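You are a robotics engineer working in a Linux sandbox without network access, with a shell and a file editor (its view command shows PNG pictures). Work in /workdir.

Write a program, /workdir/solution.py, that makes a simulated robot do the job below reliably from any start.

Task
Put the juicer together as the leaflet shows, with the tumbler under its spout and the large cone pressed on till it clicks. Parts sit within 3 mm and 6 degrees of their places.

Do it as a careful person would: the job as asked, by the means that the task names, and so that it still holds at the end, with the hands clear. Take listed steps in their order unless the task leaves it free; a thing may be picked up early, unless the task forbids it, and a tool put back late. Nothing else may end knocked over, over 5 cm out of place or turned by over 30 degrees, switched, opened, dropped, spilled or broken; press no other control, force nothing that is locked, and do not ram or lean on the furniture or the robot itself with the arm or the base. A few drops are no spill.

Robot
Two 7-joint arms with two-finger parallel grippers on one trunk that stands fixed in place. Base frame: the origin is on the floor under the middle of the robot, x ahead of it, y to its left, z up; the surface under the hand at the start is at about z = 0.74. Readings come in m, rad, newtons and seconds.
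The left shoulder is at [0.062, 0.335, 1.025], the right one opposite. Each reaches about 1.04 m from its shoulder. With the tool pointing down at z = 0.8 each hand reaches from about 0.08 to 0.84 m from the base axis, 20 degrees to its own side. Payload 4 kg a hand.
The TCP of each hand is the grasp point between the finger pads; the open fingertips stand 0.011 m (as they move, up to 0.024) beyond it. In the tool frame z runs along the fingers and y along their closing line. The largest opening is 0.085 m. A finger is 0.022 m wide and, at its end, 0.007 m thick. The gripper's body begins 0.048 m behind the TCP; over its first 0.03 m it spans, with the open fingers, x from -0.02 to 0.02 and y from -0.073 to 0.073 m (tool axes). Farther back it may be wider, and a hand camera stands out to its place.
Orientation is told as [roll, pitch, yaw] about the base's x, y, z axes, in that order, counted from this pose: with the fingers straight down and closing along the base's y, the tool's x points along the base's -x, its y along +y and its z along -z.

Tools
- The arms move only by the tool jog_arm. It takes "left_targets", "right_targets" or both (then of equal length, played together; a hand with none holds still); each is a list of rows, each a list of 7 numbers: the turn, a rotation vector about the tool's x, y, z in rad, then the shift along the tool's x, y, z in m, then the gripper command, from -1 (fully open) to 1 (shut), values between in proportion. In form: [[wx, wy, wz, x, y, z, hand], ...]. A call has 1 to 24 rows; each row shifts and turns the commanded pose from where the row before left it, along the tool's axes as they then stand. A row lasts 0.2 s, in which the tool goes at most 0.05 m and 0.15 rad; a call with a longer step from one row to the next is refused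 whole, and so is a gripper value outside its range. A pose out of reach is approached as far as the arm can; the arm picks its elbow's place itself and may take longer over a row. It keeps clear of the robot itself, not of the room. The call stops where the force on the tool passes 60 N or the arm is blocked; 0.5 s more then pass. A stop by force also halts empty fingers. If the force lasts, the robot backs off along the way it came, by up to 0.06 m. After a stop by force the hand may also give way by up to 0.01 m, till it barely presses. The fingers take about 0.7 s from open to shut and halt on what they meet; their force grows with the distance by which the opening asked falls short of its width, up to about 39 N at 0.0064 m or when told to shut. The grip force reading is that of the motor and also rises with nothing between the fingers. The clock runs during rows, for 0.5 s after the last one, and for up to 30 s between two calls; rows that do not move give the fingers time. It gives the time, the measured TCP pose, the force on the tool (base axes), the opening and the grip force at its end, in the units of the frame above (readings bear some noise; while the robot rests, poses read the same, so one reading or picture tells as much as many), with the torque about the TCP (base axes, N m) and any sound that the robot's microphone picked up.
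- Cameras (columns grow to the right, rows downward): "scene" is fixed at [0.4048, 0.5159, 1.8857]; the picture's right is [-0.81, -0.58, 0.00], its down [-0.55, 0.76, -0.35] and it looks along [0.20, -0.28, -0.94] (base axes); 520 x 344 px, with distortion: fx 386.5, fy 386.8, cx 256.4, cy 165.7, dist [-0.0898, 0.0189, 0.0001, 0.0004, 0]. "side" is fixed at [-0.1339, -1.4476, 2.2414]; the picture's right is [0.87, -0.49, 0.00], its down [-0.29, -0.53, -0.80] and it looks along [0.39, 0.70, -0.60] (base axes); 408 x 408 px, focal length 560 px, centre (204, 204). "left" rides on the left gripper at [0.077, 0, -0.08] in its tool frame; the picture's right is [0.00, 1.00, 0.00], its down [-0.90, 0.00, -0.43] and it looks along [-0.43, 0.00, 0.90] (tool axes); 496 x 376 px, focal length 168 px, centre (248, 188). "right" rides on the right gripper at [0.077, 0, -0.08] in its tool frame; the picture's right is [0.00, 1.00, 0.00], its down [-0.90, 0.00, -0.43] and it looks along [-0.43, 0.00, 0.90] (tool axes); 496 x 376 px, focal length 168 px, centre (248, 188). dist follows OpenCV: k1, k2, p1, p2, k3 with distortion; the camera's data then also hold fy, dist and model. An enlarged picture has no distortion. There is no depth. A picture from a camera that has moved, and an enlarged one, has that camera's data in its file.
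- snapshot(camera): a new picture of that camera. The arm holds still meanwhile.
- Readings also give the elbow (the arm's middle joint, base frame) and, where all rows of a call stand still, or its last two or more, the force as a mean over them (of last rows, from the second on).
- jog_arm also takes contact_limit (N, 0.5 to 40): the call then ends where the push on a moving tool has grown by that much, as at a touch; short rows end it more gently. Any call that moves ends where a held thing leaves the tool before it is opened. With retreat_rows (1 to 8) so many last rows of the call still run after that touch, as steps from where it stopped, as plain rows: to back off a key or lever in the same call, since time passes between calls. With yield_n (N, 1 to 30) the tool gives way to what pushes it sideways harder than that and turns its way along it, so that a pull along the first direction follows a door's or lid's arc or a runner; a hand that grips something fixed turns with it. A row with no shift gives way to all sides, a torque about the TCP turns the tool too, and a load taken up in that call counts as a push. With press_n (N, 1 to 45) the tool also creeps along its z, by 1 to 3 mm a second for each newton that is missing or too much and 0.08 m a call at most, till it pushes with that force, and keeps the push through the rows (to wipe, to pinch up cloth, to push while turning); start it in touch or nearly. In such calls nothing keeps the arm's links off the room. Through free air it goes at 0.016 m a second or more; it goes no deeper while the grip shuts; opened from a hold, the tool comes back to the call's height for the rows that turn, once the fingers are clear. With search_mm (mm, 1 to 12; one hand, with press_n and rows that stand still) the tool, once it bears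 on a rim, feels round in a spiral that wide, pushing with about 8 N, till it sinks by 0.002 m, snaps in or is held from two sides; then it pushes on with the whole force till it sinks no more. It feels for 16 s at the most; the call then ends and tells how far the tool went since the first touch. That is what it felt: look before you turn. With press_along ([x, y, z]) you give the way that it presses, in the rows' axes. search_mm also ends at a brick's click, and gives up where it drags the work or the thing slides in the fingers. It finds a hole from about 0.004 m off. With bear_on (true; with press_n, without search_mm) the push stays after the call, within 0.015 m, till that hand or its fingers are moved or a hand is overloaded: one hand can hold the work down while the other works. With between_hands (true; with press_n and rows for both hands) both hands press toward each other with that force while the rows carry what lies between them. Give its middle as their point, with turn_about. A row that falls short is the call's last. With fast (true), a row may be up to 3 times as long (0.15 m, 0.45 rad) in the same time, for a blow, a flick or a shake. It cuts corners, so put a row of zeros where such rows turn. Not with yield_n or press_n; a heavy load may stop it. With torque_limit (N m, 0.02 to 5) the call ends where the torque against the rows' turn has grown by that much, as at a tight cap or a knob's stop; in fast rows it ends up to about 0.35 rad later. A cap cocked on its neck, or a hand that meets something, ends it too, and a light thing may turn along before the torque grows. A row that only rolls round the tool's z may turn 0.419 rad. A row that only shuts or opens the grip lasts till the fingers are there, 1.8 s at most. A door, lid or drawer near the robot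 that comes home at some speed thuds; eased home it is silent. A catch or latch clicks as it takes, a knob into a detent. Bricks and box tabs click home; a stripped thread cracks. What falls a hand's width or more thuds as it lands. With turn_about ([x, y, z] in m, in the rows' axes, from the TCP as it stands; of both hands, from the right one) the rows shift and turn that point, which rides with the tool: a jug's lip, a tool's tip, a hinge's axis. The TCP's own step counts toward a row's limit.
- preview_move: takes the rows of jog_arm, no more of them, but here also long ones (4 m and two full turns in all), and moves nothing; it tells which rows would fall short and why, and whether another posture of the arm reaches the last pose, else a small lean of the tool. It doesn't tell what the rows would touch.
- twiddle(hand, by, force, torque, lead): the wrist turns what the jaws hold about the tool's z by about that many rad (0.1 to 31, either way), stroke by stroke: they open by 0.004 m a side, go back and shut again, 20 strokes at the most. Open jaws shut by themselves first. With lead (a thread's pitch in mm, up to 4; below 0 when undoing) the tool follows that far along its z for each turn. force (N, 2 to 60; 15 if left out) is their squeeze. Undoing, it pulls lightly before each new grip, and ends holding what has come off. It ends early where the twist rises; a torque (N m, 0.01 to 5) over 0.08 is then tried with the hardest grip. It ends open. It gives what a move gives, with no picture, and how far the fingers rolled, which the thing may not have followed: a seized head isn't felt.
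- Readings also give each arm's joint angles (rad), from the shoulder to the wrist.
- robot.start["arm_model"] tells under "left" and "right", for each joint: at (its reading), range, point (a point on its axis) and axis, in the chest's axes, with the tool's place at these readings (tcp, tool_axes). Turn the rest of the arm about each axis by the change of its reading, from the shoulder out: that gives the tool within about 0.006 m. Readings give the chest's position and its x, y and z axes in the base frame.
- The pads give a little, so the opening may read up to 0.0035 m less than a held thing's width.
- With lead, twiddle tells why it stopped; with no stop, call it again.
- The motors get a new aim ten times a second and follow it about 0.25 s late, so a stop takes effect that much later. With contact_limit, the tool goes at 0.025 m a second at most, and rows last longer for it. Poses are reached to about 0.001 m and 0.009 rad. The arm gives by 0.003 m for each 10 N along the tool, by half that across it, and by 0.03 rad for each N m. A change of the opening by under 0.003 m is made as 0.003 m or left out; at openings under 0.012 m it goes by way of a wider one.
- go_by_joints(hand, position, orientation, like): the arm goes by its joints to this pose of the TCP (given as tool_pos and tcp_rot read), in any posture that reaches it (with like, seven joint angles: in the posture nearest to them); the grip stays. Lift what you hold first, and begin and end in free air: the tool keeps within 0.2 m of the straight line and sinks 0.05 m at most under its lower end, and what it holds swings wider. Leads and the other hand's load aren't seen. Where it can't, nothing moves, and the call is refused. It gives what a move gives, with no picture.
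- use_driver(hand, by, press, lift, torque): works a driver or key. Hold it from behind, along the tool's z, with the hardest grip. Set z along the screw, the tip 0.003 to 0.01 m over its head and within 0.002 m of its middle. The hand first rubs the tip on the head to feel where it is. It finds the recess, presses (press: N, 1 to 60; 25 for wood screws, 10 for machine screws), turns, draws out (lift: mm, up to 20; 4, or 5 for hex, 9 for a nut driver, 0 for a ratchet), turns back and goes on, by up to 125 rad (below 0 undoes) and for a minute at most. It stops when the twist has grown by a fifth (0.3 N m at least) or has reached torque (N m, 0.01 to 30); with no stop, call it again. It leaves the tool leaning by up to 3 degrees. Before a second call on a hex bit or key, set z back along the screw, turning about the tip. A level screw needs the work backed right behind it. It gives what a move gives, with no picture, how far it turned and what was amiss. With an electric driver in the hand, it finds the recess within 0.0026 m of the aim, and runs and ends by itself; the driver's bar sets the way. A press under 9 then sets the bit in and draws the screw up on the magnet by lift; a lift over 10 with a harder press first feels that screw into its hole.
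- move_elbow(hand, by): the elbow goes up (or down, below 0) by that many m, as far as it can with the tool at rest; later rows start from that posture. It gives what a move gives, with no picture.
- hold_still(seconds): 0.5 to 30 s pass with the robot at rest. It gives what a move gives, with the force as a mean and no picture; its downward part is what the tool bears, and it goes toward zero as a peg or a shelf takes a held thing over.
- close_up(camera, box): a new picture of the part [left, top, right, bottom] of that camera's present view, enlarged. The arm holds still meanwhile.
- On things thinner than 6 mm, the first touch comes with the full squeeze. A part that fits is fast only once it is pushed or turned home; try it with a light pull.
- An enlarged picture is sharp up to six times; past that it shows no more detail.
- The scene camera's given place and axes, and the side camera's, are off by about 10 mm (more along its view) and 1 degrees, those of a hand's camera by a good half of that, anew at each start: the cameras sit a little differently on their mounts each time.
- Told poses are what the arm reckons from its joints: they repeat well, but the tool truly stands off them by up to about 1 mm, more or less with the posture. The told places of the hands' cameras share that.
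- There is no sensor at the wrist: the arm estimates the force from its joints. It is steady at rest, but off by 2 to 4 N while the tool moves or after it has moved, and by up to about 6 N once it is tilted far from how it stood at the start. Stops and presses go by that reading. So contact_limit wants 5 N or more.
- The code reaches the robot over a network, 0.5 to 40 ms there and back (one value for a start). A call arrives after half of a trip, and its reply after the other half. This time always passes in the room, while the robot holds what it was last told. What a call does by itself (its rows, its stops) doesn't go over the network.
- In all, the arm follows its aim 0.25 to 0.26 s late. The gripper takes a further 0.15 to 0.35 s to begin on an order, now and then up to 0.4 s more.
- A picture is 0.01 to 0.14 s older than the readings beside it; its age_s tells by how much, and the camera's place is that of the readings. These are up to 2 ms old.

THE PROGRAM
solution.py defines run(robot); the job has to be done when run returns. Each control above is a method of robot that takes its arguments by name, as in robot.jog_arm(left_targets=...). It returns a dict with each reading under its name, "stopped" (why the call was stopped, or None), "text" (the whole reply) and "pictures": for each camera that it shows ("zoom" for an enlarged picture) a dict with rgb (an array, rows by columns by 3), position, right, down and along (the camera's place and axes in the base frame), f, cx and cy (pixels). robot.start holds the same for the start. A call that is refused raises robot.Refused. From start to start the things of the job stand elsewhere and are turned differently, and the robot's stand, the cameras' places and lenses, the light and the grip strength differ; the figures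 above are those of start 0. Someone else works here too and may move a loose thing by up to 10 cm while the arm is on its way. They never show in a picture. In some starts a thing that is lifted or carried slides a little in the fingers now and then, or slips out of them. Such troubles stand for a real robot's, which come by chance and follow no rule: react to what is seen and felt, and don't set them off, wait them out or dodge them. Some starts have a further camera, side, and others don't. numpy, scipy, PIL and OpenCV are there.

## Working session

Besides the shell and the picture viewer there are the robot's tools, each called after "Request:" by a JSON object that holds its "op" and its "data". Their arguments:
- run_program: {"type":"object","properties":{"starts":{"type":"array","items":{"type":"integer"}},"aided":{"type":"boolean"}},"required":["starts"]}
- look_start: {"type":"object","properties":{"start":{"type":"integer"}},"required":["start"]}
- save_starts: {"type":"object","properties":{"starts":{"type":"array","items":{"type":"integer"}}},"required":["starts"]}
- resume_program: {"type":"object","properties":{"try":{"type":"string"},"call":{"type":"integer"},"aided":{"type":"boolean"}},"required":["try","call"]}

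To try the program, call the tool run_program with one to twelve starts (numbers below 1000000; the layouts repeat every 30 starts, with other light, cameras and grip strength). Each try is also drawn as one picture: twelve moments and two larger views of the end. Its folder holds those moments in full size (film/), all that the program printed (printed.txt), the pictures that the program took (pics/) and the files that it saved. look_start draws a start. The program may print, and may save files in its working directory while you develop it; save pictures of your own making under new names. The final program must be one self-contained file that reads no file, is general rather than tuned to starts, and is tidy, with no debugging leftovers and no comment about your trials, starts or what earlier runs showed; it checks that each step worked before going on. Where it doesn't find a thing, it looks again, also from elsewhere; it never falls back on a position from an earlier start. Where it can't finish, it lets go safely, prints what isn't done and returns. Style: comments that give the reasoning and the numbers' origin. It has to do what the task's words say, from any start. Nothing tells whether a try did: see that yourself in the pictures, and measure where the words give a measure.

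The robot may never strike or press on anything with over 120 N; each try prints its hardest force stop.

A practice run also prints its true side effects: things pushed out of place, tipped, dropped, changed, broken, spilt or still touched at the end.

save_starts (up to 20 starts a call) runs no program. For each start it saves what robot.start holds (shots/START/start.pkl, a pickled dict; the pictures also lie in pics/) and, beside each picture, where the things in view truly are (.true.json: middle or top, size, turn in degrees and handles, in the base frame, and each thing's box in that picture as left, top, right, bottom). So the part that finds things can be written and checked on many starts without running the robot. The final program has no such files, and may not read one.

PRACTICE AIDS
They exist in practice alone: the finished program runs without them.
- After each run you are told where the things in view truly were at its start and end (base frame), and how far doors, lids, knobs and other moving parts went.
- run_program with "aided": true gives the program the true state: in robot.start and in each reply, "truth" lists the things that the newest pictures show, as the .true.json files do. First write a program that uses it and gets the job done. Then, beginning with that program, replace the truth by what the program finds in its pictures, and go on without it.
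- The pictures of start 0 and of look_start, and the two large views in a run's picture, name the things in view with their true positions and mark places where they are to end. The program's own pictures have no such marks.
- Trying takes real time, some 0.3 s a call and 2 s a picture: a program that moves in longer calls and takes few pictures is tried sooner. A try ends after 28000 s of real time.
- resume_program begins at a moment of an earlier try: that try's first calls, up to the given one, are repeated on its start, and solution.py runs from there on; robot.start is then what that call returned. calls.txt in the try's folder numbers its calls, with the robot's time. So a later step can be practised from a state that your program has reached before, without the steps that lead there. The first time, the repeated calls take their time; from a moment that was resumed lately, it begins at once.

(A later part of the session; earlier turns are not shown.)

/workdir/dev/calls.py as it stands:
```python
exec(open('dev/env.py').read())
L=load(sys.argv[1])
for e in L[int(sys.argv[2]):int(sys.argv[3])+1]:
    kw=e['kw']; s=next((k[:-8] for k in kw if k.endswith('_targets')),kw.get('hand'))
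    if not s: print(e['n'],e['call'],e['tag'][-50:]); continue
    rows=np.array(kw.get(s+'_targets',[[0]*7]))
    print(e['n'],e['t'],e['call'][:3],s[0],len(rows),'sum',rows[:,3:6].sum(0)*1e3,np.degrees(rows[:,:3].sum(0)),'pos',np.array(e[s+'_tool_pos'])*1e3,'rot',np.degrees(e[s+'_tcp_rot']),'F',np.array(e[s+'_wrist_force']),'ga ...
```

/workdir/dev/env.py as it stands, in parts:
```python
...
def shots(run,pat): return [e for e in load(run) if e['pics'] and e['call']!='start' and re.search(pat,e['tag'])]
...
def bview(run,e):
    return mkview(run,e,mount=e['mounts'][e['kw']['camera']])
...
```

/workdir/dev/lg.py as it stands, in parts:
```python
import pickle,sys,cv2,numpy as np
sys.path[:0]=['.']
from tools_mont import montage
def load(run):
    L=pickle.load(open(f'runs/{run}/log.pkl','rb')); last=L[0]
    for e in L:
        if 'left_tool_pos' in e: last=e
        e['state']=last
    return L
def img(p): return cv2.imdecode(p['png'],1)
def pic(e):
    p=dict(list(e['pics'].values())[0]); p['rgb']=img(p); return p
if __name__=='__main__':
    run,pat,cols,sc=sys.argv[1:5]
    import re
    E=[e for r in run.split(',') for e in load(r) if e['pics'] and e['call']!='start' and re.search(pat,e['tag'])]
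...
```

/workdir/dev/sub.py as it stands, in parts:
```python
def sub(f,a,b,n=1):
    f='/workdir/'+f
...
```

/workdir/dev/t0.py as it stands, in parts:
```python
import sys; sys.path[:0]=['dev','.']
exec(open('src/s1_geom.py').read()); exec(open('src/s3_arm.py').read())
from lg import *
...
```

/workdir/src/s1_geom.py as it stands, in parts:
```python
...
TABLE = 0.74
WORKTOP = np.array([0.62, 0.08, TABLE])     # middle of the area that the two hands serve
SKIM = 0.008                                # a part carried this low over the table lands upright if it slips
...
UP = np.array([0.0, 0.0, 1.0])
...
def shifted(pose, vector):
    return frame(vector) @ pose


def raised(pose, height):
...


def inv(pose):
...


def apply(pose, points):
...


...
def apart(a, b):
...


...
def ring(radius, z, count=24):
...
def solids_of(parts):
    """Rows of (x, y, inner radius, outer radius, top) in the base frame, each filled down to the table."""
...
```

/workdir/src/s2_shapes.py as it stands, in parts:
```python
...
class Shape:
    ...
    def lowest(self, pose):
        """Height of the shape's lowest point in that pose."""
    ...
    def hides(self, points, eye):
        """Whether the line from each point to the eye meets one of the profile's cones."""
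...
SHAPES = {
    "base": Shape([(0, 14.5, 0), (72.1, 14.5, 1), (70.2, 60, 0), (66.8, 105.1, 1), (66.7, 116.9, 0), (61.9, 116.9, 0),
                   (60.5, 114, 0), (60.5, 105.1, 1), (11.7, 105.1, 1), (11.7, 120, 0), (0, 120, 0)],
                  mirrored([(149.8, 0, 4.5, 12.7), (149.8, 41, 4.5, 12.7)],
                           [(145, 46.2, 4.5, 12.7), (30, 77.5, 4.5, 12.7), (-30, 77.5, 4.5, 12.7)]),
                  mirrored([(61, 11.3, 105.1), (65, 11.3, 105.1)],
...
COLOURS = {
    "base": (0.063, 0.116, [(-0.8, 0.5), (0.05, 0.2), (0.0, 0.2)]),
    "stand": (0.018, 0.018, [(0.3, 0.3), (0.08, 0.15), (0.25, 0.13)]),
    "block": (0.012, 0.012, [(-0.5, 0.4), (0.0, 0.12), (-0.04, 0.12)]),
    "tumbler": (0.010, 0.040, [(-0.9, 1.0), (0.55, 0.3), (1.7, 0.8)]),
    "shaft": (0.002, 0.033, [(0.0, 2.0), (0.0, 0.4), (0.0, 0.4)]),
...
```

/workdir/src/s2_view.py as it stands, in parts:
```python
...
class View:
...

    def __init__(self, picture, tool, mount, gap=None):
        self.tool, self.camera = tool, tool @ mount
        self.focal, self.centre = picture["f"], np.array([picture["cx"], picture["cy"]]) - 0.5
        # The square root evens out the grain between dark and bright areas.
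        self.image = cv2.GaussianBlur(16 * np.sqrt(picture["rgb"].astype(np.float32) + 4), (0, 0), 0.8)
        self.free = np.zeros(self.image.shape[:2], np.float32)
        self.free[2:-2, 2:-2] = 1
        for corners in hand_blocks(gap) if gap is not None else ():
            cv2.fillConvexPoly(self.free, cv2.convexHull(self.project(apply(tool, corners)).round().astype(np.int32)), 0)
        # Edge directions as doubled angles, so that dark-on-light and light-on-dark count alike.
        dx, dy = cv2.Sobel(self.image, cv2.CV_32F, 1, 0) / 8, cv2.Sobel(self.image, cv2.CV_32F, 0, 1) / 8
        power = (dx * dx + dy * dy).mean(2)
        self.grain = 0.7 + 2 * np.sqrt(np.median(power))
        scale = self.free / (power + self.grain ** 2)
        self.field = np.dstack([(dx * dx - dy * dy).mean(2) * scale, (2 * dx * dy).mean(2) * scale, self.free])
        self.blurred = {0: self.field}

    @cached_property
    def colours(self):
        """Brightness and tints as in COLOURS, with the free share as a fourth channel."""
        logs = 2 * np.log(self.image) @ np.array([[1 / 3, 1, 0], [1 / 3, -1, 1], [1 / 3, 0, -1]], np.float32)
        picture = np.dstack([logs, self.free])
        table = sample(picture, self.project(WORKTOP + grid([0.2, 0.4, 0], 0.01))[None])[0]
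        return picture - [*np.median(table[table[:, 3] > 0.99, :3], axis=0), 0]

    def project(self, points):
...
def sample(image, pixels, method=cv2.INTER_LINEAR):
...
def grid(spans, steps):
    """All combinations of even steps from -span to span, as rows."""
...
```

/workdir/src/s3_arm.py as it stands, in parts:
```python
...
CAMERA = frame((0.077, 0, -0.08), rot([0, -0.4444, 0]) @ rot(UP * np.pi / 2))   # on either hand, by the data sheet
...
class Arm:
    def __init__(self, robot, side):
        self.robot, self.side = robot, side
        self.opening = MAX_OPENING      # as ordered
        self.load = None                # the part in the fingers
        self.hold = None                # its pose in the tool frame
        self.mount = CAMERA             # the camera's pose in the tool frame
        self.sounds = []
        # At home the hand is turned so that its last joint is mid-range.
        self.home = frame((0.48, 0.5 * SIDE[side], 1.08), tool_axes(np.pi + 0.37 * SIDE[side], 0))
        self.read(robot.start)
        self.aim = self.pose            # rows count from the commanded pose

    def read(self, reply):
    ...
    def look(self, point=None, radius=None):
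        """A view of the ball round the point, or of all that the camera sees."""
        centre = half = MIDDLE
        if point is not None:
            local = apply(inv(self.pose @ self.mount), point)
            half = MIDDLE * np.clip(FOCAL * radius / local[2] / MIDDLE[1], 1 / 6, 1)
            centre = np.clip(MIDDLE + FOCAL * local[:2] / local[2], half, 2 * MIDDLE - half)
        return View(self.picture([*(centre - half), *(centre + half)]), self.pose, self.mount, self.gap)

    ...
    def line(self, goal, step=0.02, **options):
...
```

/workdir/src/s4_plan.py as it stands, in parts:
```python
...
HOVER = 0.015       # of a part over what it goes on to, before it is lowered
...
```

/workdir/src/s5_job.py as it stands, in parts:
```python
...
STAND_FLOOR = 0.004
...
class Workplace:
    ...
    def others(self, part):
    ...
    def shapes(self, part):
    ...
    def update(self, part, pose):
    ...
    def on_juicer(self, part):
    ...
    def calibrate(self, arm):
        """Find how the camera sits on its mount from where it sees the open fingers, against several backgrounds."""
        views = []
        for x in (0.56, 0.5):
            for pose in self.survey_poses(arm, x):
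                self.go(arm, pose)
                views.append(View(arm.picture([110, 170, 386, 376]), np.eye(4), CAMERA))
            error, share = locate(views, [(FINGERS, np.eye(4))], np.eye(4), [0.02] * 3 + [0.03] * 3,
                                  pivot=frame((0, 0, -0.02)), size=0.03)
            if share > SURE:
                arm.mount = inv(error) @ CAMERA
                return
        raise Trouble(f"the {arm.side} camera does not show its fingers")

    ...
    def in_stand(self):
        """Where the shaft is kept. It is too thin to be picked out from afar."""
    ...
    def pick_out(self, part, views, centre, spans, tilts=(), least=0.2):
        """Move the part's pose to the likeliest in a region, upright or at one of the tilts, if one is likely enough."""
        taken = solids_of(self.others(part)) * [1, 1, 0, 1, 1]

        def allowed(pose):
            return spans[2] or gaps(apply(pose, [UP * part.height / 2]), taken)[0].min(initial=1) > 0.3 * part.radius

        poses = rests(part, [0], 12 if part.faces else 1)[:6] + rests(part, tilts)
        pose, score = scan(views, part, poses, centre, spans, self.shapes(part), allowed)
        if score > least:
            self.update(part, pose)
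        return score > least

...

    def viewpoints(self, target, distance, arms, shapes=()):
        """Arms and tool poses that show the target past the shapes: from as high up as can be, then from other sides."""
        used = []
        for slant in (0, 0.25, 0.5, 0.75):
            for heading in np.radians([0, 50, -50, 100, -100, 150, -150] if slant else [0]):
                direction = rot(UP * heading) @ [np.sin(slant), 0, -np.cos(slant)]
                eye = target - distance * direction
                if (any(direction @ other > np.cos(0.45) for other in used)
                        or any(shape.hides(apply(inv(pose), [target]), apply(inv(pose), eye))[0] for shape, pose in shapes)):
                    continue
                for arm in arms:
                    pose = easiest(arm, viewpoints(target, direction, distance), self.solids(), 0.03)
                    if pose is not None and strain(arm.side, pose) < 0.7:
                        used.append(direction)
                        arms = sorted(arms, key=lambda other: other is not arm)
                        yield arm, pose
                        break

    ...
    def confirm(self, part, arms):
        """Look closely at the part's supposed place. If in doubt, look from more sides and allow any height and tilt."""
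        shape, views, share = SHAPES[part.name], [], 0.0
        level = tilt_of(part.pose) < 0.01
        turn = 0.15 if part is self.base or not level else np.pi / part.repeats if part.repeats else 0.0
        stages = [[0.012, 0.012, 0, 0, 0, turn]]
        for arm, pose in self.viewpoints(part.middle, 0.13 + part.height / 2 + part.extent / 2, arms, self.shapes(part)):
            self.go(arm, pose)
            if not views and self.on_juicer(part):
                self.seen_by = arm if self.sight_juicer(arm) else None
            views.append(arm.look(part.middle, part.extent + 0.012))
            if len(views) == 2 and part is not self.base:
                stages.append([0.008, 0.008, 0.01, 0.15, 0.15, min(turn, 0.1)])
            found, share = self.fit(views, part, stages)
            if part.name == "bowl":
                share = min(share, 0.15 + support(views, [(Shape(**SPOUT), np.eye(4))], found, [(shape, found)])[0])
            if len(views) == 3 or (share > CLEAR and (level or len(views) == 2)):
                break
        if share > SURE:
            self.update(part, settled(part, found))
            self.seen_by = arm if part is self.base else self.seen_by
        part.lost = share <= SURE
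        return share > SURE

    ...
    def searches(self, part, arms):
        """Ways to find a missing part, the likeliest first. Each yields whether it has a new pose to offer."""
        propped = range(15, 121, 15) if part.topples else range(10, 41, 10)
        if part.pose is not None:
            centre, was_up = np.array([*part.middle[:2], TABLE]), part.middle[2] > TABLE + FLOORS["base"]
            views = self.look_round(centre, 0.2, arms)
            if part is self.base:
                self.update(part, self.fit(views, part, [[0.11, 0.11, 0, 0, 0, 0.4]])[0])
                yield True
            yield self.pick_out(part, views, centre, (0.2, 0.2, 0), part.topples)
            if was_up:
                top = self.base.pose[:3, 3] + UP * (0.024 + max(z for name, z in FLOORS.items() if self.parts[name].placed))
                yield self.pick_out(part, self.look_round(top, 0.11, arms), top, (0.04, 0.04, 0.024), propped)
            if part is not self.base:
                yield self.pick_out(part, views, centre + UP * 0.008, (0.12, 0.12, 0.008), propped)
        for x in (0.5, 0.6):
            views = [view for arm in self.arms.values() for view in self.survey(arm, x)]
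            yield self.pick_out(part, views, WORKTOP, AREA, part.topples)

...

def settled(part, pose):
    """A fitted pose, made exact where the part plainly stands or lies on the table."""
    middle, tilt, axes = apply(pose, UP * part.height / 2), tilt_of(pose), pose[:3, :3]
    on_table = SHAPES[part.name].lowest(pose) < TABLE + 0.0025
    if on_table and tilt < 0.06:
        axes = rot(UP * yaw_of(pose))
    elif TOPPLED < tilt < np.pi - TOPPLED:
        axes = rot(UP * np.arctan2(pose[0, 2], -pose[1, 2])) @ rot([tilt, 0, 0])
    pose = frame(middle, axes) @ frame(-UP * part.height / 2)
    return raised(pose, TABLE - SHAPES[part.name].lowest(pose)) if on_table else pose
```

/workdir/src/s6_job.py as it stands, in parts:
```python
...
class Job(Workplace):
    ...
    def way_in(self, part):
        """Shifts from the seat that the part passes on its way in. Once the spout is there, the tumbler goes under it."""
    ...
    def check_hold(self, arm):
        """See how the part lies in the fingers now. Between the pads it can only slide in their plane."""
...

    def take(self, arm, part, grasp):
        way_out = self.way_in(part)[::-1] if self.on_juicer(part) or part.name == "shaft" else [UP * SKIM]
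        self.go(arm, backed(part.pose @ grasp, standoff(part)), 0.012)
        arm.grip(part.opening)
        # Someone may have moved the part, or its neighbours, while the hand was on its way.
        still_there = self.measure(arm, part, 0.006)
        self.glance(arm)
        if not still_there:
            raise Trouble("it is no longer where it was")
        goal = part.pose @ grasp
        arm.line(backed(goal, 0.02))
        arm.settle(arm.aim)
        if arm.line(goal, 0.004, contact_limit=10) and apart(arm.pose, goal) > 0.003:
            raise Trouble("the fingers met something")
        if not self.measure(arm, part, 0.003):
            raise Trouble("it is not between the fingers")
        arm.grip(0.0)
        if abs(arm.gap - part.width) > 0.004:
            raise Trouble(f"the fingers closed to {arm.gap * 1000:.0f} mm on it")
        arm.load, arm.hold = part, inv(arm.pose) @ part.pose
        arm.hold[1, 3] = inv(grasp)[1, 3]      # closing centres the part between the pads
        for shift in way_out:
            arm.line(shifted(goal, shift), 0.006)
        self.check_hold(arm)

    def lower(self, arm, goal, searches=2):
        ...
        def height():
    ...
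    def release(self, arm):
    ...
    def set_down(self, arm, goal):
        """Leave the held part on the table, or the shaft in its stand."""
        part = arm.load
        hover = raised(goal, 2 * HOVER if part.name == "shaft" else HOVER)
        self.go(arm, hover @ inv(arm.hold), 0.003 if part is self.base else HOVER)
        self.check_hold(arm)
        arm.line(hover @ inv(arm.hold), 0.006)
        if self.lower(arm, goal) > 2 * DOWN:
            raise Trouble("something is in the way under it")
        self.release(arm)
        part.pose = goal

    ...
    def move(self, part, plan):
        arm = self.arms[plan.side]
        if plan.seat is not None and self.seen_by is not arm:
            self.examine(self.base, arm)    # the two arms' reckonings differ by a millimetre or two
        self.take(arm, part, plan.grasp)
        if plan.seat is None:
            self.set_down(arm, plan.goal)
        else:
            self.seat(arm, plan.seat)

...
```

```bash
cd /workdir && python dev/sum.py 016 12 | cut -c1-170
```

```text
## 016_start0 457  994.2  END real 1664 cpu 206
   46 [block] STOP stopped in row 18 (left hand): the held thing left the tool; the commanded pose is now the meas
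   46 [block] TROUBLE in seat it slipped out of the fingers
   52 confirm1 base 0.04 tilt 0.0/0 err [-45.9 14.5 -0.0] yaw -8.3
   56 confirm2 base 0.06 tilt 0.0/0 err [-50.0 15.6 -0.0] yaw -8.6
   58 confirm3 base 0.06 tilt 0.0/0 err [-52.0 7.0 -0.0] yaw 7.8
   58 [block] look_round [505.9 253.9 740.0] 0.2
   70 [block] look_round [471.3 335.9 740.0] 0.2
   77 pick_out block True 0.64 z0 tilt 0.0/13 err [-0.6 2.3 -8.0] yaw 0.0
   80 confirm1 block 0.66 tilt 0.0/13 err [ 1.9 4.9 -8.0] yaw 1.2
   145 [shaft] look_round [ 702.9 -175.3 740.0] 0.2
   152 pick_out stand False 0.00 z0 tilt 0.0/0 err [-0.1 -0.3 0.0]
   152 pick_out stand True 0.86 z0.008 tilt 0.2/0 err [-0.1 -0.3 0.2]
   ... 88 more
## 016_start1 440  938.2  END real 1520 cpu 189
   38 pick_out small cone False 0.00 z0 tilt 0.0/0 err [-84.3 10.5 0.0] yaw 13.0
   74 pick_out small cone True 0.53 z0 tilt 0.0/0 err [-1.1 -0.6 0.0] yaw 13.0
   99 [shaft] look_round [ 497.7 -257.9 740.0] 0.2
   108 pick_out stand False 0.00 z0 tilt 0.0/0 err [0.7 1.1 0.0]
   108 pick_out stand True 0.86 z0.008 tilt 1.1/0 err [-0.2 0.6 0.7]
   108 [shaft] survey left
   115 [shaft] survey right
   122 pick_out stand False 0.17 z0 tilt 1.1/0 err [-0.2 0.6 0.7]
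   122 [shaft] survey left
   129 [shaft] survey right
   132 [shaft] TROUBLE in survey the right arm did not arrive: it fell short
   134 [shaft] look_round [ 496.8 -258.4 740.0] 0.2
   ... 81 more
## 016_start3 650 1465.3  END real 2669 cpu 495
   34 confirm1 block 0.03 tilt 0.0/0 err [-38.4 -43.1 0.0] yaw -30.4
   37 confirm2 block 0.02 tilt 0.0/0 err [-40.2 -43.0 0.0] yaw -32.4
   39 confirm3 block 0.02 tilt 0.0/0 err [-38.3 -46.2 0.0] yaw -27.7
   39 [block] look_round [414.5 210.8 740.0] 0.2
   49 pick_out block True 0.67 z0 tilt 0.0/0 err [-0.8 0.3 0.0] yaw 0.5
   113 [shaft] look_round [491.2 -56.6 740.0] 0.2
   119 pick_out stand False 0.00 z0 tilt 0.0/0 err [ 0.2 -0.6 0.0]
   119 pick_out stand True 0.82 z0.008 tilt 0.1/0 err [ 0.8 -0.0 1.2]
   119 [shaft] survey left
   125 [shaft] survey right
   132 pick_out stand True 0.50 z0 tilt 0.0 at [489.8 -51.6 740.0]
   132 [shaft] survey left
   ... 124 more
## 016_start4 435  906.3  END real 1507 cpu 178
   94 [shaft] look_round [ 611.9 -323.9 740.0] 0.2
   105 pick_out stand False 0.00 z0 tilt 0.0/0 err [-0.1 1.1 0.0]
   105 pick_out stand True 0.85 z0.008 tilt 1.0/0 err [-0.5 0.9 0.3]
   105 [shaft] survey left
   112 [shaft] survey right
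   119 pick_out stand False 0.00 z0 tilt 1.0/0 err [-0.5 0.9 0.3]
   119 [shaft] survey left
   126 [shaft] survey right
   128 [shaft] TROUBLE in survey the right arm did not arrive: it fell short
   130 [shaft] look_round [ 611.5 -324.1 740.0] 0.2
   138 pick_out stand False 0.00 z0 tilt 1.0/0 err [-0.5 0.9 0.3]
   138 pick_out stand True 0.83 z0.008 tilt 1.2/0 err [-0.4 0.8 0.6]
   ... 79 more
## 016_start7 477 1309.9  END real 2549 cpu 602
   43 [base] set_down
   45 [base] STOP stopped in row 1 (left hand): the held thing left the tool; the commanded pose is now the measu
   45 [base] TROUBLE in set_down it slipped out of the fingers
   48 [base] look_round [598.9 -19.5 740.0] 0.2
   55 examine3 base 0.33 tilt 0.2/0 err [ 0.3 0.3 15.1] yaw 0.3
   58 sight_juicer1 base 0.41 tilt 0.2/0 err [-3.8 5.5 15.1] yaw -0.1
   59 confirm1 base 0.43 tilt 0.2/0 err [-4.8 5.2 15.1] yaw -0.6
   61 confirm2 base 0.39 tilt 0.2/0 err [-5.0 4.7 15.1] yaw -0.3
   63 confirm3 base 0.35 tilt 0.2/0 err [-0.8 1.3 15.1] yaw -2.8
   63 pick_out base True 0.71 z0 tilt 0.0/0 err [-0.0 0.3 0.0] yaw -0.5
   76 measure1 block 0.66 tilt 0.0/0 err [-2.9 1.3 0.0] yaw 0.3
   127 [tumbler] misfit 0.69 TRUE rel [109.2 -1.4 30.0] yaw -47 tilt 0
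   ... 103 more
## 016_start8 618 1453.8  END real 2618 cpu 485
   95 [shaft] look_round [587.6 -26.3 740.0] 0.2
   102 pick_out stand False 0.00 z0 tilt 0.0/0 err [0.6 0.7 0.0]
   102 pick_out stand True 0.82 z0.008 tilt 0.2/0 err [0.3 0.1 0.3]
   102 [shaft] survey left
   109 [shaft] survey right
   116 pick_out stand True 0.73 z0 tilt 0.0 at [587.5 -26.6 740.0]
   116 [shaft] survey left
   123 [shaft] survey right
   125 [shaft] TROUBLE in survey the right arm did not arrive: it fell short
   127 [shaft] look_round [587.5 -26.6 740.0] 0.2
   133 pick_out stand False 0.00 z0 tilt 0.0/0 err [0.5 0.4 0.0]
   133 pick_out stand True 0.83 z0.008 tilt 0.2/0 err [ 0.3 -0.3 1.6]
   ... 104 more
## 016_start9 413  859.4  END real 1474 cpu 181
   100 [shaft] look_round [630.8 -78.1 740.0] 0.2
   107 pick_out stand False 0.00 z0 tilt 0.0/0 err [ 0.8 -1.1 0.0]
   107 pick_out stand True 0.82 z0.008 tilt 1.0/0 err [ 0.3 0.2 -0.7]
   107 [shaft] survey left
   114 [shaft] survey right
   121 pick_out stand False 0.00 z0 tilt 1.0 at [630.5 -76.8 739.3]
   121 [shaft] survey left
   128 [shaft] survey right
   130 [shaft] TROUBLE in survey the right arm did not arrive: it fell short
   132 [shaft] look_round [630.3 -76.8 740.0] 0.2
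   138 pick_out stand False 0.00 z0 tilt 1.0/0 err [ 0.3 0.2 -0.7]
   138 pick_out stand True 0.83 z0.008 tilt 0.6/0 err [ 1.0 1.2 -1.4]
   ... 79 more
## 016_start10 430  939.0  END real 1548 cpu 183
   36 confirm1 base 0.04 tilt 0.0/0 err [85.5 8.0 -0.0] yaw -10.5
   38 confirm2 base 0.04 tilt 0.0/0 err [87.2 11.8 -0.0] yaw -4.5
   40 confirm3 base 0.01 tilt 0.0/0 err [88.6 10.9 -0.0] yaw -5.6
   40 [block] look_round [632.4 121.7 740.0] 0.2
   109 [shaft] look_round [409.3 6.8 740.0] 0.2
   117 pick_out stand False 0.07 z0 tilt 0.0/0 err [0.3 0.8 0.0]
   117 pick_out stand True 0.68 z0.008 tilt 0.6/0 err [-0.6 -0.5 1.3]
   117 [shaft] survey left
   124 [shaft] survey right
   131 pick_out stand False 0.08 z0 tilt 0.6 at [408.4 5.5 741.3]
   131 [shaft] survey left
   138 [shaft] survey right
   ... 83 more
## 016_start11 423  863.1  END real 1476 cpu 175
   100 [shaft] look_round [ 520.8 -148.6 740.0] 0.2
   108 pick_out stand False 0.00 z0 tilt 0.0/0 err [-0.2 1.4 0.0]
   108 pick_out stand True 0.83 z0.008 tilt 1.5/0 err [-0.2 1.3 0.6]
   108 [shaft] survey left
   115 [shaft] survey right
   122 pick_out stand False 0.13 z0 tilt 1.5/0 err [-0.2 1.3 0.6]
   122 [shaft] survey left
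   129 [shaft] survey right
   131 [shaft] TROUBLE in survey the right arm did not arrive: it fell short
   133 [shaft] look_round [ 520.8 -148.7 740.0] 0.2
   140 pick_out stand False 0.00 z0 tilt 1.5/0 err [-0.2 1.3 0.6]
   140 pick_out stand True 0.77 z0.008 tilt 0.8/0 err [-0.6 -0.1 2.4]
   ... 79 more
## 016_start12 593 1427.1  END real 2519 cpu 464
   32 [block] plan_relay left cost 0.1 lean -5 goal [420.0 450.0 740.0] tilt 0
   43 [block] set_down
   44 [block] STOP stopped in row 16 (left hand): the held thing left the tool; the commanded pose is now the meas
   44 [block] TROUBLE in set_down it slipped out of the fingers
   49 [block] look_round [420.3 449.9 740.0] 0.2
   58 pick_out block True 0.71 z0 tilt 0.0/0 err [-0.0 -0.3 0.0] yaw 0.2
   126 [shaft] look_round [ 563.2 -304.4 740.0] 0.2
   135 pick_out stand False 0.00 z0 tilt 0.0/0 err [0.2 0.6 0.0]
   135 pick_out stand True 0.83 z0.008 tilt 0.5/0 err [-0.6 0.5 -0.1]
   135 [shaft] survey left
   142 [shaft] survey right
   149 pick_out stand True 0.35 z0 tilt 0.0/0 err [10.1 7.6 0.0]
   ... 93 more
## 016_start13 432  911.3  END real 1515 cpu 178
   98 [shaft] look_round [ 527.5 -244.7 740.0] 0.2
   106 pick_out stand False 0.00 z0 tilt 0.0/0 err [1.5 0.3 0.0]
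   106 pick_out stand True 0.79 z0.008 tilt 1.0/0 err [0.9 0.3 0.3]
   106 [shaft] survey left
   113 [shaft] survey right
   120 pick_out stand False 0.05 z0 tilt 1.0/0 err [0.9 0.3 0.3]
   120 [shaft] survey left
   127 [shaft] survey right
   129 [shaft] TROUBLE in survey the right arm did not arrive: it fell short
   131 [shaft] look_round [ 526.9 -244.7 740.0] 0.2
   141 pick_out stand False 0.00 z0 tilt 1.0/0 err [0.9 0.3 0.3]
   141 pick_out stand True 0.81 z0.008 tilt 1.7/0 err [1.0 0.2 0.5]
   ... 79 more
## 016_start17 875 2025.0  END real 3334 cpu 598
   96 [shaft] look_round [ 510.3 -262.5 740.0] 0.2
   105 pick_out stand False 0.00 z0 tilt 0.0/0 err [ 0.3 -0.5 0.0]
   105 pick_out stand True 0.83 z0.008 tilt 0.9/0 err [0.4 0.3 0.4]
   105 [shaft] survey left
   112 [shaft] survey right
   119 pick_out stand True 0.57 z0 tilt 0.0/0 err [ 1.0 -6.4 0.0]
   119 [shaft] survey left
   126 [shaft] survey right
   128 [shaft] TROUBLE in survey the right arm did not arrive: it fell short
   130 [shaft] look_round [ 511.0 -268.4 740.0] 0.2
   139 pick_out stand False 0.00 z0 tilt 0.0/0 err [ 1.0 -6.4 0.0]
   139 pick_out stand True 0.83 z0.008 tilt 2.1/0 err [0.5 0.3 0.1]
   ... 169 more
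```

```bash
cd /workdir && for s in 3 8 12 17; do echo "## $s"; grep -n "fit .* shaft \|attend\|TROUBLE" runs/016_start$s/trace.txt | grep -v "in survey" | cut -c1-170 | sed 's/   */ /g' | awk 'NR<=24'; done
```

```text
## 3
14: 27 43.3 attend ======== base
17: 30 77.3 attend ======== block
40: 82 183.1 attend ======== tumbler
59: 113 217.1 attend ======== shaft
95: 201 405.0 fit confirm1 shaft 0.72 tilt 0.0/0 err [-0.6 0.5 0.0] yaw -0.4 moved [ 0.2 -0.0 0.0]
96: 203 407.9 fit confirm2 shaft 0.66 tilt 0.0/0 err [-0.8 0.3 0.0] yaw 0.3 moved [ 0.1 -0.3 0.0]
97: 206 417.8 fit confirm3 shaft 0.66 tilt 0.0/0 err [-0.8 0.2 0.0] yaw -0.0 moved [ 0.1 -0.3 0.0]
102: 212 430.2 fit measure1 shaft 0.74 tilt 0.0/0 err [0.8 0.4 0.0] yaw -0.0 moved [1.6 0.1 0.0]
103: 217 433.7 fit measure1 shaft 0.78 tilt 0.0/0 err [0.8 0.4 0.0] yaw -0.0 moved [-0.1 0.0 0.0]
104: 220 437.1 fit check_hold1 shaft 0.59 tilt 0.1/0 err [1.4 0.6 0.2] yaw 0.1 moved [0.1 0.0 0.0]
107: 222 441.1 fit check_hold1 shaft 0.59 tilt 0.0/0 err [ 1.3 1.3 -0.6] yaw 0.4 moved [ 0.0 -0.0 0.0]
114: 234 454.2 fit confirm1 shaft 0.75 tilt 0.0/0 err [1.1 0.1 0.0] yaw -0.8 moved [-0.4 -0.3 0.0]
116: 234 454.2 attend ======== bowl
134: 266 491.4 attend ======== strainer
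289: 649 1461.9 TROUBLE in attend the strainer could not be put in its place
## 8
14: 28 45.8 attend ======== base
17: 32 81.0 attend ======== block
36: 65 121.9 attend ======== tumbler
55: 95 155.8 attend ======== shaft
78: 152 282.8 fit confirm1 shaft 0.67 tilt 0.0/0 err [ 0.4 -0.1 0.0] yaw -0.4 moved [-0.2 -0.1 0.0]
79: 154 285.8 fit confirm2 shaft 0.67 tilt 0.0/0 err [ 0.4 -0.1 0.0] yaw -0.3 moved [-0.2 -0.1 0.0]
80: 157 295.5 fit confirm3 shaft 0.67 tilt 0.0/0 err [ 0.5 -0.0 0.0] yaw -0.1 moved [-0.1 -0.1 0.0]
85: 163 308.0 fit measure1 shaft 0.78 tilt 0.0/0 err [0.8 0.3 0.0] yaw -0.1 moved [0.3 0.4 0.0]
86: 170 313.9 fit measure1 shaft 0.81 tilt 0.0/0 err [0.8 0.2 0.0] yaw -0.1 moved [ 0.0 -0.1 0.0]
87: 173 317.2 fit check_hold1 shaft 0.63 tilt 0.0/0 err [ 0.5 0.0 -0.3] yaw -0.1 moved [-0.1 0.1 0.0]
90: 175 321.1 fit check_hold1 shaft 0.47 tilt 0.1/0 err [ 0.1 0.3 -0.0] yaw -0.1 moved [-0.0 -0.0 0.0]
97: 189 334.6 fit confirm1 shaft 0.81 tilt 0.0/0 err [-0.3 0.7 0.0] yaw -0.4 moved [ 0.3 -0.2 0.0]
99: 189 334.6 attend ======== bowl
117: 219 367.8 attend ======== strainer
267: 617 1449.6 TROUBLE in attend the strainer could not be put in its place
## 12
14: 27 45.4 attend ======== base
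17: 30 81.2 attend ======== block
29: 44 102.9 TROUBLE in set_down it slipped out of the fingers
54: 92 189.3 attend ======== tumbler
73: 126 233.1 attend ======== shaft
83: 154 299.2 fit confirm1 shaft 0.69 tilt 0.0/0 err [-0.3 0.4 0.0] yaw -0.3 moved [0.1 0.4 0.0]
84: 157 308.4 fit confirm2 shaft 0.67 tilt 1.0/0 err [-0.8 0.5 -1.0] yaw -0.6 moved [-1.0 0.6 -1.0]
85: 160 318.5 fit confirm3 shaft 0.63 tilt 0.0/0 err [-0.2 0.5 0.0] yaw -0.3 moved [0.1 0.5 0.0]
88: 163 325.4 fit measure1 shaft 0.78 tilt 0.0/0 err [-0.4 0.3 0.0] yaw -0.3 moved [-0.2 -0.1 0.0]
89: 167 328.4 fit measure1 shaft 0.86 tilt 0.0/0 err [-0.0 0.3 0.0] yaw -0.3 moved [ 0.4 -0.0 0.0]
90: 170 331.6 fit check_hold1 shaft 0.56 tilt 0.1/0 err [ 0.1 -0.1 0.4] yaw -0.3 moved [-0.1 -0.0 -0.0]
93: 173 338.5 fit check_hold1 shaft 0.42 tilt 0.2/0 err [0.4 0.4 0.6] yaw 0.1 moved [-0.0 0.0 0.0]
100: 187 352.6 fit confirm1 shaft 0.71 tilt 0.0/0 err [ 0.1 -0.4 0.0] yaw 0.2 moved [ 0.1 -0.2 0.0]
101: 189 356.9 fit confirm2 shaft 0.78 tilt 0.0/0 err [ 0.2 -0.5 0.0] yaw 0.1 moved [ 0.2 -0.3 0.0]
103: 189 356.9 attend ======== bowl
123: 224 410.0 attend ======== strainer
263: 592 1423.7 TROUBLE in attend the strainer could not be put in its place
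## 17
14: 27 43.3 attend ======== base
17: 29 75.9 attend ======== block
37: 61 115.8 attend ======== tumbler
58: 96 155.6 attend ======== shaft
173: 396 834.8 fit confirm1 shaft 0.60 tilt 0.0/0 err [-0.1 -0.3 0.0] yaw -0.1 moved [-0.8 0.1 0.0]
174: 400 844.5 fit confirm2 shaft 0.59 tilt 0.0/0 err [0.2 0.6 0.0] yaw -0.2 moved [-0.5 1.0 0.0]
175: 404 854.7 fit confirm3 shaft 0.58 tilt 0.0/0 err [0.5 0.6 0.0] yaw -0.1 moved [-0.2 1.0 0.0]
178: 407 862.9 fit measure1 shaft 0.74 tilt 0.0/0 err [-0.2 -0.4 0.0] yaw -0.1 moved [-0.7 -1.0 0.0]
179: 414 868.1 fit measure1 shaft 0.82 tilt 0.0/0 err [ 0.3 -0.3 0.0] yaw -0.1 moved [0.5 0.1 0.0]
180: 417 871.5 fit check_hold1 shaft 0.55 tilt 0.0/0 err [ 0.6 -0.3 -0.1] yaw -0.1 moved [0.1 0.1 0.0]
183: 419 875.5 fit check_hold1 shaft 0.61 tilt 0.0/0 err [ 0.2 -0.6 0.3] yaw 0.0 moved [-0.0 0.0 0.0]
190: 433 890.0 fit confirm1 shaft 0.79 tilt 0.0/0 err [ 0.1 -0.4 0.0] yaw -0.3 moved [0.1 0.1 0.0]
192: 433 890.0 attend ======== bowl
212: 469 937.1 attend ======== strainer
367: 874 2020.9 TROUBLE in attend the strainer could not be put in its place
```

```bash
cd /workdir && cat dev/truth.py; python - <<'E'
import json,glob
d=json.load(open(glob.glob('shots/7/pics/*scene*.true.json')[0]))
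for t in (d if isinstance(d,list) else d['things']): print(t)
E
```

```text
NAMES={'juicer base':'base','shaft stand':'stand','drip block':'block','amber tumbler':'tumbler','drive shaft':'shaft','juice bowl':'bowl','pulp strainer':'strainer','small cone':'small cone','large cone':'large cone','dust cover':'cover'}
def true_poses(things):
    out={}
    for t in things:
        n=NAMES.get(t['name'])
        if n is None or 'centre' not in t: continue
        y=np.radians(t['yaw']); off={'base':.036,'bowl':.016}.get(n,0)
        yaw=y-np.pi/2
        out[n]=upright(t['centre'][0]-off*np.cos(yaw),t['centre'][1]-off*np.sin(yaw),t['foot_top_z'][0],yaw)
    return out
{'name': 'juicer base', 'centre': [0.635, 0.012, 0.8], 'size': [0.156, 0.228, 0.12], 'yaw': -89.0, 'tilt': 0, 'foot_top_z': [0.74, 0.86], 'box': [209, 103, 261, 165]}
{'name': 'drip block', 'centre': [0.488, -0.141, 0.748], 'size': [0.054, 0.054, 0.016], 'yaw': 83.0, 'tilt': 0, 'foot_top_z': [0.74, 0.756], 'box': [293, 118, 312, 134]}
{'name': 'amber tumbler', 'centre': [0.377, -0.208, 0.774], 'size': [0.054, 0.054, 0.068], 'yaw': -152.0, 'tilt': 0, 'foot_top_z': [0.74, 0.808], 'box': [331, 115, 348, 136]}
{'name': 'drive shaft', 'centre': [0.537, -0.219, 0.777], 'size': [0.012, 0.014, 0.066], 'yaw': -102.0, 'tilt': 0, 'foot_top_z': [0.744, 0.81], 'box': [302, 95, 305, 104]}
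{'name': 'juice bowl', 'centre': [0.657, 0.223, 0.764], 'size': [0.136, 0.168, 0.048], 'yaw': -98.0, 'tilt': 0, 'foot_top_z': [0.74, 0.788], 'box': [177, 157, 222, 201]}
{'name': 'pulp strainer', 'centre': [0.863, -0.103, 0.76], 'size': [0.138, 0.138, 0.04], 'yaw': -83.0, 'tilt': 0, 'foot_top_z': [0.74, 0.78], 'box': [191, 63, 229, 98]}
{'name': 'small cone', 'centre': [0.79, 0.035, 0.764], 'size': [0.042, 0.042, 0.048], 'yaw': -79.0, 'tilt': 0, 'foot_top_z': [0.74, 0.788], 'box': [197, 114, 210, 127]}
{'name': 'dust cover', 'centre': [0.616, 0.426, 0.78], 'size': [0.136, 0.136, 0.08], 'yaw': -128.0, 'tilt': 0, 'foot_top_z': [0.74, 0.82], 'box': [152, 216, 196, 260]}
{'name': 'large cone', 'centre': [0.643, -0.292, 0.771], 'size': [0.058, 0.055, 0.062], 'yaw': -40.0, 'tilt': 0, 'foot_top_z': [0.74, 0.802], 'box': [280, 66, 296, 83]}
{'name': 'shaft stand', 'centre': [0.537, -0.219, 0.749], 'size': [0.052, 0.052, 0.018], 'yaw': -102.0, 'tilt': 0, 'foot_top_z': [0.74, 0.758], 'box': [301, 96, 309, 112]}
```

```bash
cd /workdir && python dev/calls.py 016_start7 33 47 | cut -c1-250; sed -n 14,32p runs/016_start7/trace.txt | cut -c1-170
```

```text
33 close_up /attend:base/take:base/measure:base
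34 close_up /attend:base/take:base/glance
35 96.1 jog l 2 sum [-2.3 -1.0 27.6] [-0.0 -0.0  0.0] pos [667.1  17.8 891.5] rot [ -0.1  10.1 151.4] F [ 1.9 -0.3  0.1] gap 0.0443 {}   
36 96.8 jog l 1 sum [-0.5  1.6 -1.4] [-0.2 -0.1  0.3] pos [665.4  16.6 893.5] rot [ -0.1  10.2 150.9] F [ 1.3 -0.6 -0.9] gap 0.0443 {}   
37 97.5 jog l 1 sum [ 0.0 -0.2  0.7] [-0.1 -0.2 -0.1] pos [665.5  16.7 893.5] rot [ -0.1  10.1 150.9] F [ 1.4 -0.6 -0.9] gap 0.0443 {}   
38 98.3 jog l 1 sum [-0.0 -0.1  0.7] [-0.1 -0.1 -0.1] pos [666.0  16.6 892.3] rot [  0.1   9.5 150.9] F [ 2.1 -1.5 -0.9] gap 0.0443 {}   
39 99.8 jog l 5 sum [-0.0  0.0 20.0] [0.0 0.0 0.0] pos [668.3  14.4 872.5] rot [  0.1   9.4 150.9] F [ 1.1  0.6 -0.5] gap 0.0443 {'contact_limit': 10}   
40 close_up /attend:base/take:base/measure:base
41 101.9 jog l 1 sum [0.0 0.0 0.0] [0.0 0.0 0.0] pos [668.7  14.8 872.9] rot [  0.2   9.7 151.0] F [ 0.3 -0.7 -0.8] gap 0.0239 {}   
42 102.8 jog l 2 sum [ 1.4  0.0 -7.9] [0.0 0.0 0.0] pos [668.7  14.7 872.9] rot [  0.2   9.5 151.0] F [  3.7  -2.6 -11.1] gap 0.0239 {}   
43 close_up /attend:base/take:base/check_hold:base
44 104.4 jog l 4 sum [-7.8 41.8 -8.2] [-0.2 -0.3  0.1] pos [639.4 -20.7 888.9] rot [  0.2   9.8 150.7] F [-0.5 -0.1  0.6] gap 0.0189 {}   
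45 104.8 jog l 1 sum [-1.0 -3.7  0.8] [-0.0 -0.1 -0.3] pos [640.6 -17.4 887.9] rot [  0.4   9.5 151.0] F [0.0 0.7 0.6] gap 0.0 {} stopped in row 1 (left hand): the held thing left the tool; the comman  
46 106.1 jog l 1 sum [0.0 0.0 0.0] [0.0 0.0 0.0] pos [640.7 -17.1 888.4] rot [  0.5   9.5 151.1] F [0.3 0.7 0.0] gap 0.0301 {}   
47 107.4 jog l 4 sum [  0.0   0.0 -48.0] [-0.0  0.0 -0.0] pos [633.8 -13.6 935.8] rot [  0.5   9.6 151.1] F [ 2.4 -0.1 -2.1] gap 0.0301 {}   
  27   43.1  attend ======== base
  27   43.1    examine base
  29   74.3      fit confirm1 base 0.78 tilt 0.0/0 err [ 1.6 -0.9 -0.0] yaw 0.0 moved [ 1.3 -1.9  0.0]
  29   74.3    take left lean 10/10
  33   95.0      fit measure1 base 0.75 tilt 0.0/0 err [0.0 1.1 0.0] yaw 0.0 moved [-1.5  2.0  0.0]
  40   99.8      fit measure1 base 0.69 tilt 0.0/0 err [-0.2  0.9  0.0] yaw 0.0 moved [-0.2 -0.2  0.0]
  43  102.8      fit check_hold1 base 0.67 tilt 0.2/0 err [-0.4  1.0  0.1] yaw 0.0 moved [0.2 0.4 0.0]
  43  102.8    take gap 23.9
  43  102.8    set_down 
  45  104.8      STOP stopped in row 1 (left hand): the held thing left the tool; the commanded pose is now the measured one
  45  104.8      TROUBLE in set_down it slipped out of the fingers
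  48  108.9    examine base
  48  108.9      look_round [598.9 -19.5 740.0] 0.2
  55  122.1      fit examine3 base 0.33 tilt 0.2/0 err [ 0.3  0.3 15.1] yaw 0.3 moved [ 6.7 16.3  0.0]
  58  129.4      fit sight_juicer1 base 0.41 tilt 0.2/0 err [-3.8  5.5 15.1] yaw -0.1 moved [-4.1  5.0  0.0]
  59  129.4      fit confirm1 base 0.43 tilt 0.2/0 err [-4.8  5.2 15.1] yaw -0.6 moved [-5.1  4.3  0.0]
  61  133.4      fit confirm2 base 0.39 tilt 0.2/0 err [-5.0  4.7 15.1] yaw -0.3 moved [-5.2  4.1  0.0]
  63  137.5      fit confirm3 base 0.35 tilt 0.2/0 err [-0.8  1.3 15.1] yaw -2.8 moved [-0.9 -0.9  0.0]
  63  137.5      pick_out base True 0.71 z0 tilt 0.0/0 err [-0.0  0.3  0.0] yaw -0.5
```

```bash
cd /workdir && cat > /tmp/t.py <<'E'
exec(open('dev/env.py').read())
for run in ('015_start1','015_start3','016_start12'):
  for side in ('left','right'):
    out=[]
    for e in shots(run,'.'):
        if e['kw']['camera']!=side or 'calibrate' in e['tag']: continue
        v=bview(run,e)
        logs = 2 * np.log(v.image) @ np.array([[1 / 3, 1, 0], [1 / 3, -1, 1], [1 / 3, 0, -1]], np.float32)
        picture = np.dstack([logs, v.free])
        table = sample(picture, v.project(WORKTOP + grid([0.2, 0.4, 0], 0.01))[None])[0]
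        t=table[table[:, 3] > 0.99, :3]
        if len(t)>300: out.append((len(t),*(100*np.median(t,0)).round()))
    print(run,side,' '.join(f'{int(a)}:{int(b)},{int(c)},{int(d)}' for a,b,c,d in out[:14]))
E
python /tmp/t.py
```

```text
015_start1 left 2794:1040,15,11 2528:1029,15,11 1707:1036,14,11 1154:1034,14,11 1060:1015,15,12 817:1021,15,11 436:1033,16,15 337:1023,16,16 404:1030,16,15 509:1036,15,13 567:1032,15,14 1157:1023,15,12 432:1034,17,16 314:1010,18,17
015_start1 right 3215:1040,18,15 3034:1042,17,15 2224:1046,17,15 1245:1038,17,15 1246:1033,17,15 301:941,56,55 1390:1028,19,17 1565:1040,17,15 1946:1049,17,15 1332:1008,26,21 308:938,57,67 310:954,56,67 1493:1043,18,15 1579:1038,18,15
015_start3 left 2954:1038,13,12 3182:1035,13,12 2355:1025,13,12 1313:1020,13,12 1304:1025,13,12 1000:1013,14,12 1041:1006,14,12 376:995,16,12 369:995,15,12 1020:1009,13,12 1091:1017,14,13 1470:1032,13,13 1694:1030,13,13 359:992,15,14
015_start3 right 2831:1030,11,11 2026:1044,10,11 1202:1047,10,10 1223:1014,12,12 1185:1010,15,14 928:1020,12,12 1227:1035,11,13 834:1007,16,15 791:1017,14,13 949:1035,12,12 1323:1025,12,13 600:1022,16,16 877:1031,12,13 362:991,31,22
016_start12 left 2883:1037,16,13 2736:1029,16,13 1918:1038,16,13 806:1026,16,13 1029:1035,15,13 806:1027,17,13 534:1023,17,13 698:1030,17,13 960:1024,17,13 837:1033,16,12 2780:1037,16,13 2565:1036,16,13 1749:1031,16,13 832:1028,17,13
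016_start12 right 2638:1033,13,14 1831:1043,12,13 1013:1042,12,13 877:1033,13,15 458:1013,15,15 1430:1022,14,15 1813:1029,14,15 708:1017,14,15 1625:1040,13,14 660:1019,14,15 971:1017,14,15 1263:1025,15,16 899:1042,11,13 1480:1049,12,14
```

```bash
cd /workdir && cat > /tmp/e.py <<'E'
exec(open('dev/sub.py').read())
sub('src/s2_view.py','''    def __init__(self, picture, tool, mount, gap=None):
        self.tool, self.camera = tool, tool @ mount
''','''    def __init__(self, picture, tool, mount, gap=None, grey=None):
        self.camera = tool @ mount
''')
sub('src/s2_view.py','''        self.blurred = {0: self.field}

    @cached_property
    def colours(self):
        """Brightness and tints as in COLOURS, with the free share as a fourth channel."""
        logs = 2 * np.log(self.image) @ np.array([[1 / 3, 1, 0], [1 / 3, -1, 1], [1 / 3, 0, -1]], np.float32)
        picture = np.dstack([logs, self.free])
        table = sample(picture, self.project(WORKTOP + grid([0.2, 0.4, 0], 0.01))[None])[0]
        return picture - [*np.median(table[table[:, 3] > 0.99, :3], axis=0), 0]
''','''        self.blurred = {0: self.field}
        # Brightness and tints as in COLOURS. Unless the table's are given, the picture has to show mostly table.
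        logs = 2 * np.log(self.image) @ np.array([[1 / 3, 1, 0], [1 / 3, -1, 1], [1 / 3, 0, -1]], np.float32)
        if grey is None and gap is not None:
            table = self.project(WORKTOP + grid([0.2, 0.4, 0], 0.01))[None]
            grey = np.median(sample(logs, table)[sample(self.free, table) > 0.99], axis=0)
        self.grey, self.colours = grey, grey is not None and np.dstack([logs - grey, self.free])
''')
E
cat dev/sub.py; grep -n "\.tool\b" src/*.py dev/*.py | head
```

```text
def sub(f,a,b,n=1):
    f='/workdir/'+f
    s=open(f).read(); assert a in s,(f,a); open(f,'w').write(s.replace(a,b,n))
src/s2_view.py:9:        self.tool, self.camera = tool, tool @ mount
dev/t8.py:13:        nom=v.tool@hold; piv=frame(apply(v.tool,[0,0,fingertip(P[n].width)-.008]),rot(UP*yaw_of(v.tool@frame(axes=DOWNWARD))))
```

```bash
cd /workdir && cat > /tmp/e.py <<'E'
exec(open('dev/sub.py').read())
sub('src/s2_view.py','''    def __init__(self, picture, tool, mount, gap=None):
        self.tool, self.camera = tool, tool @ mount
''','''    def __init__(self, picture, tool, mount, gap=None, grey=0.0):
        self.camera, self.grey = tool @ mount, grey
''')
sub('src/s2_view.py','''        picture = np.dstack([logs, self.free])
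        table = sample(picture, self.project(WORKTOP + grid([0.2, 0.4, 0], 0.01))[None])[0]
        return picture - [*np.median(table[table[:, 3] > 0.99, :3], axis=0), 0]
''','''        return np.dstack([logs - self.grey, self.free])

    def table_colour(self):
        table = sample(self.colours, self.project(WORKTOP + grid([0.2, 0.4, 0], 0.01))[None])[0]
        return np.median(table[table[:, 3] > 0.99, :3], axis=0)
''')
sub('src/s2_view.py','Brightness and tints as in COLOURS, with',"Brightness and tints against the table's grey, as in COLOURS, with")
sub('src/s3_arm.py','''        self.sounds = []
''','''        self.grey = 0.0                 # the table's colour as this camera sees it
        self.sounds = []
''')
sub('src/s3_arm.py','self.pose, self.mount, self.gap)','self.pose, self.mount, self.gap, self.grey)')
sub('src/s5_job.py','''                arm.mount = inv(error) @ CAMERA
''','''                arm.mount = inv(error) @ CAMERA
                arm.grey = arm.look().table_colour()
''')
sub('src/s5_job.py','''        taken = solids_of(self.others(part)) * [1, 1, 0, 1, 1]
''','''        taken = solids_of(other for other in self.others(part) if other.name != "shaft") * [1, 1, 0, 1, 1]
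''')
sub('src/s5_job.py','''    def viewpoints(self, target, distance, arms, shapes=()):
        """Arms and tool poses that show the target past the shapes: from as high up as can be, then from other sides."""
        used = []
''','''    def hidden(self, part, eye):
        """Share of the part's girth that other parts hide from the eye."""
        girth = apply(part.pose, ring(part.radius, 0.75 * part.height))
        return np.mean(np.any([shape.hides(apply(inv(pose), girth), apply(inv(pose), eye))
                               for shape, pose in self.shapes(part)], axis=0))

    def viewpoints(self, target, distance, arms, part=None):
        """Arms and tool poses that show the target, and the part there: from as high up as can be, then from other sides."""
        used = []
''')
sub('src/s5_job.py','''                eye = target - distance * direction
                if (any(direction @ other > np.cos(0.45) for other in used)
                        or any(shape.hides(apply(inv(pose), [target]), apply(inv(pose), eye))[0] for shape, pose in shapes)):
''','''                if (any(direction @ other > np.cos(0.45) for other in used)
                        or (part and self.hidden(part, target - distance * direction) > 0.4)):
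''')
sub('src/s5_job.py','part.extent / 2, arms, self.shapes(part)):','part.extent / 2, arms, part):')
sub('src/s5_job.py','for x in (0.5, 0.6):','for x in (0.56, 0.46):')
sub('src/s5_job.py','''            self.update(part, settled(part, found))
''','''            in_stand = part.name == "shaft" and apart(found, self.in_stand()) < 0.006
            self.update(part, settled(part, found, TABLE + STAND_FLOOR * in_stand))
''')
sub('src/s5_job.py','''def settled(part, pose):
    """A fitted pose, made exact where the part plainly stands or lies on the table."""''','''def settled(part, pose, floor):
    """A fitted pose, made exact where the part plainly stands or lies on a floor at that height."""''')
sub('src/s5_job.py','''    on_table = SHAPES[part.name].lowest(pose) < TABLE + 0.0025
    if on_table and''','''    resting = SHAPES[part.name].lowest(pose) < floor + 0.0025
    if resting and''')
sub('src/s5_job.py','raised(pose, TABLE - SHAPES[part.name].lowest(pose)) if on_table else pose','raised(pose, floor - SHAPES[part.name].lowest(pose)) if resting else pose')
# base is dragged
sub('src/s6_job.py','''    def take(self, arm, part, grasp):
        way_out = self.way_in(part)[::-1] if self.on_juicer(part) or part.name == "shaft" else [UP * SKIM]
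''','''    def take(self, arm, part, grasp):
''')
sub('src/s6_job.py','''        for shift in way_out:
            arm.line(shifted(goal, shift), 0.006)
        self.check_hold(arm)
''','''
    def lift(self, arm):
        part, start = arm.load, arm.aim
        for shift in self.way_in(part)[::-1] if self.on_juicer(part) or part.name == "shaft" else [UP * SKIM]:
            arm.line(shifted(start, shift), 0.006)
        self.check_hold(arm)
''')
sub('src/s6_job.py','0.003 if part is self.base else HOVER)','HOVER)')
sub('src/s6_job.py','''        if plan.seat is None:
            self.set_down(arm, plan.goal)
''','''        if part is self.base:       # too heavy to hang from its short hub, so it is slid over the table
            arm.line(shifted(arm.aim, plan.goal[:3, 3] - part.pose[:3, 3]), 0.004, contact_limit=30)
            return self.release(arm)
        self.lift(arm)
        if plan.seat is None:
            self.set_down(arm, plan.goal)
''')
E
python /tmp/e.py && ./build.sh dev
```

```text
1541 solution.py
```

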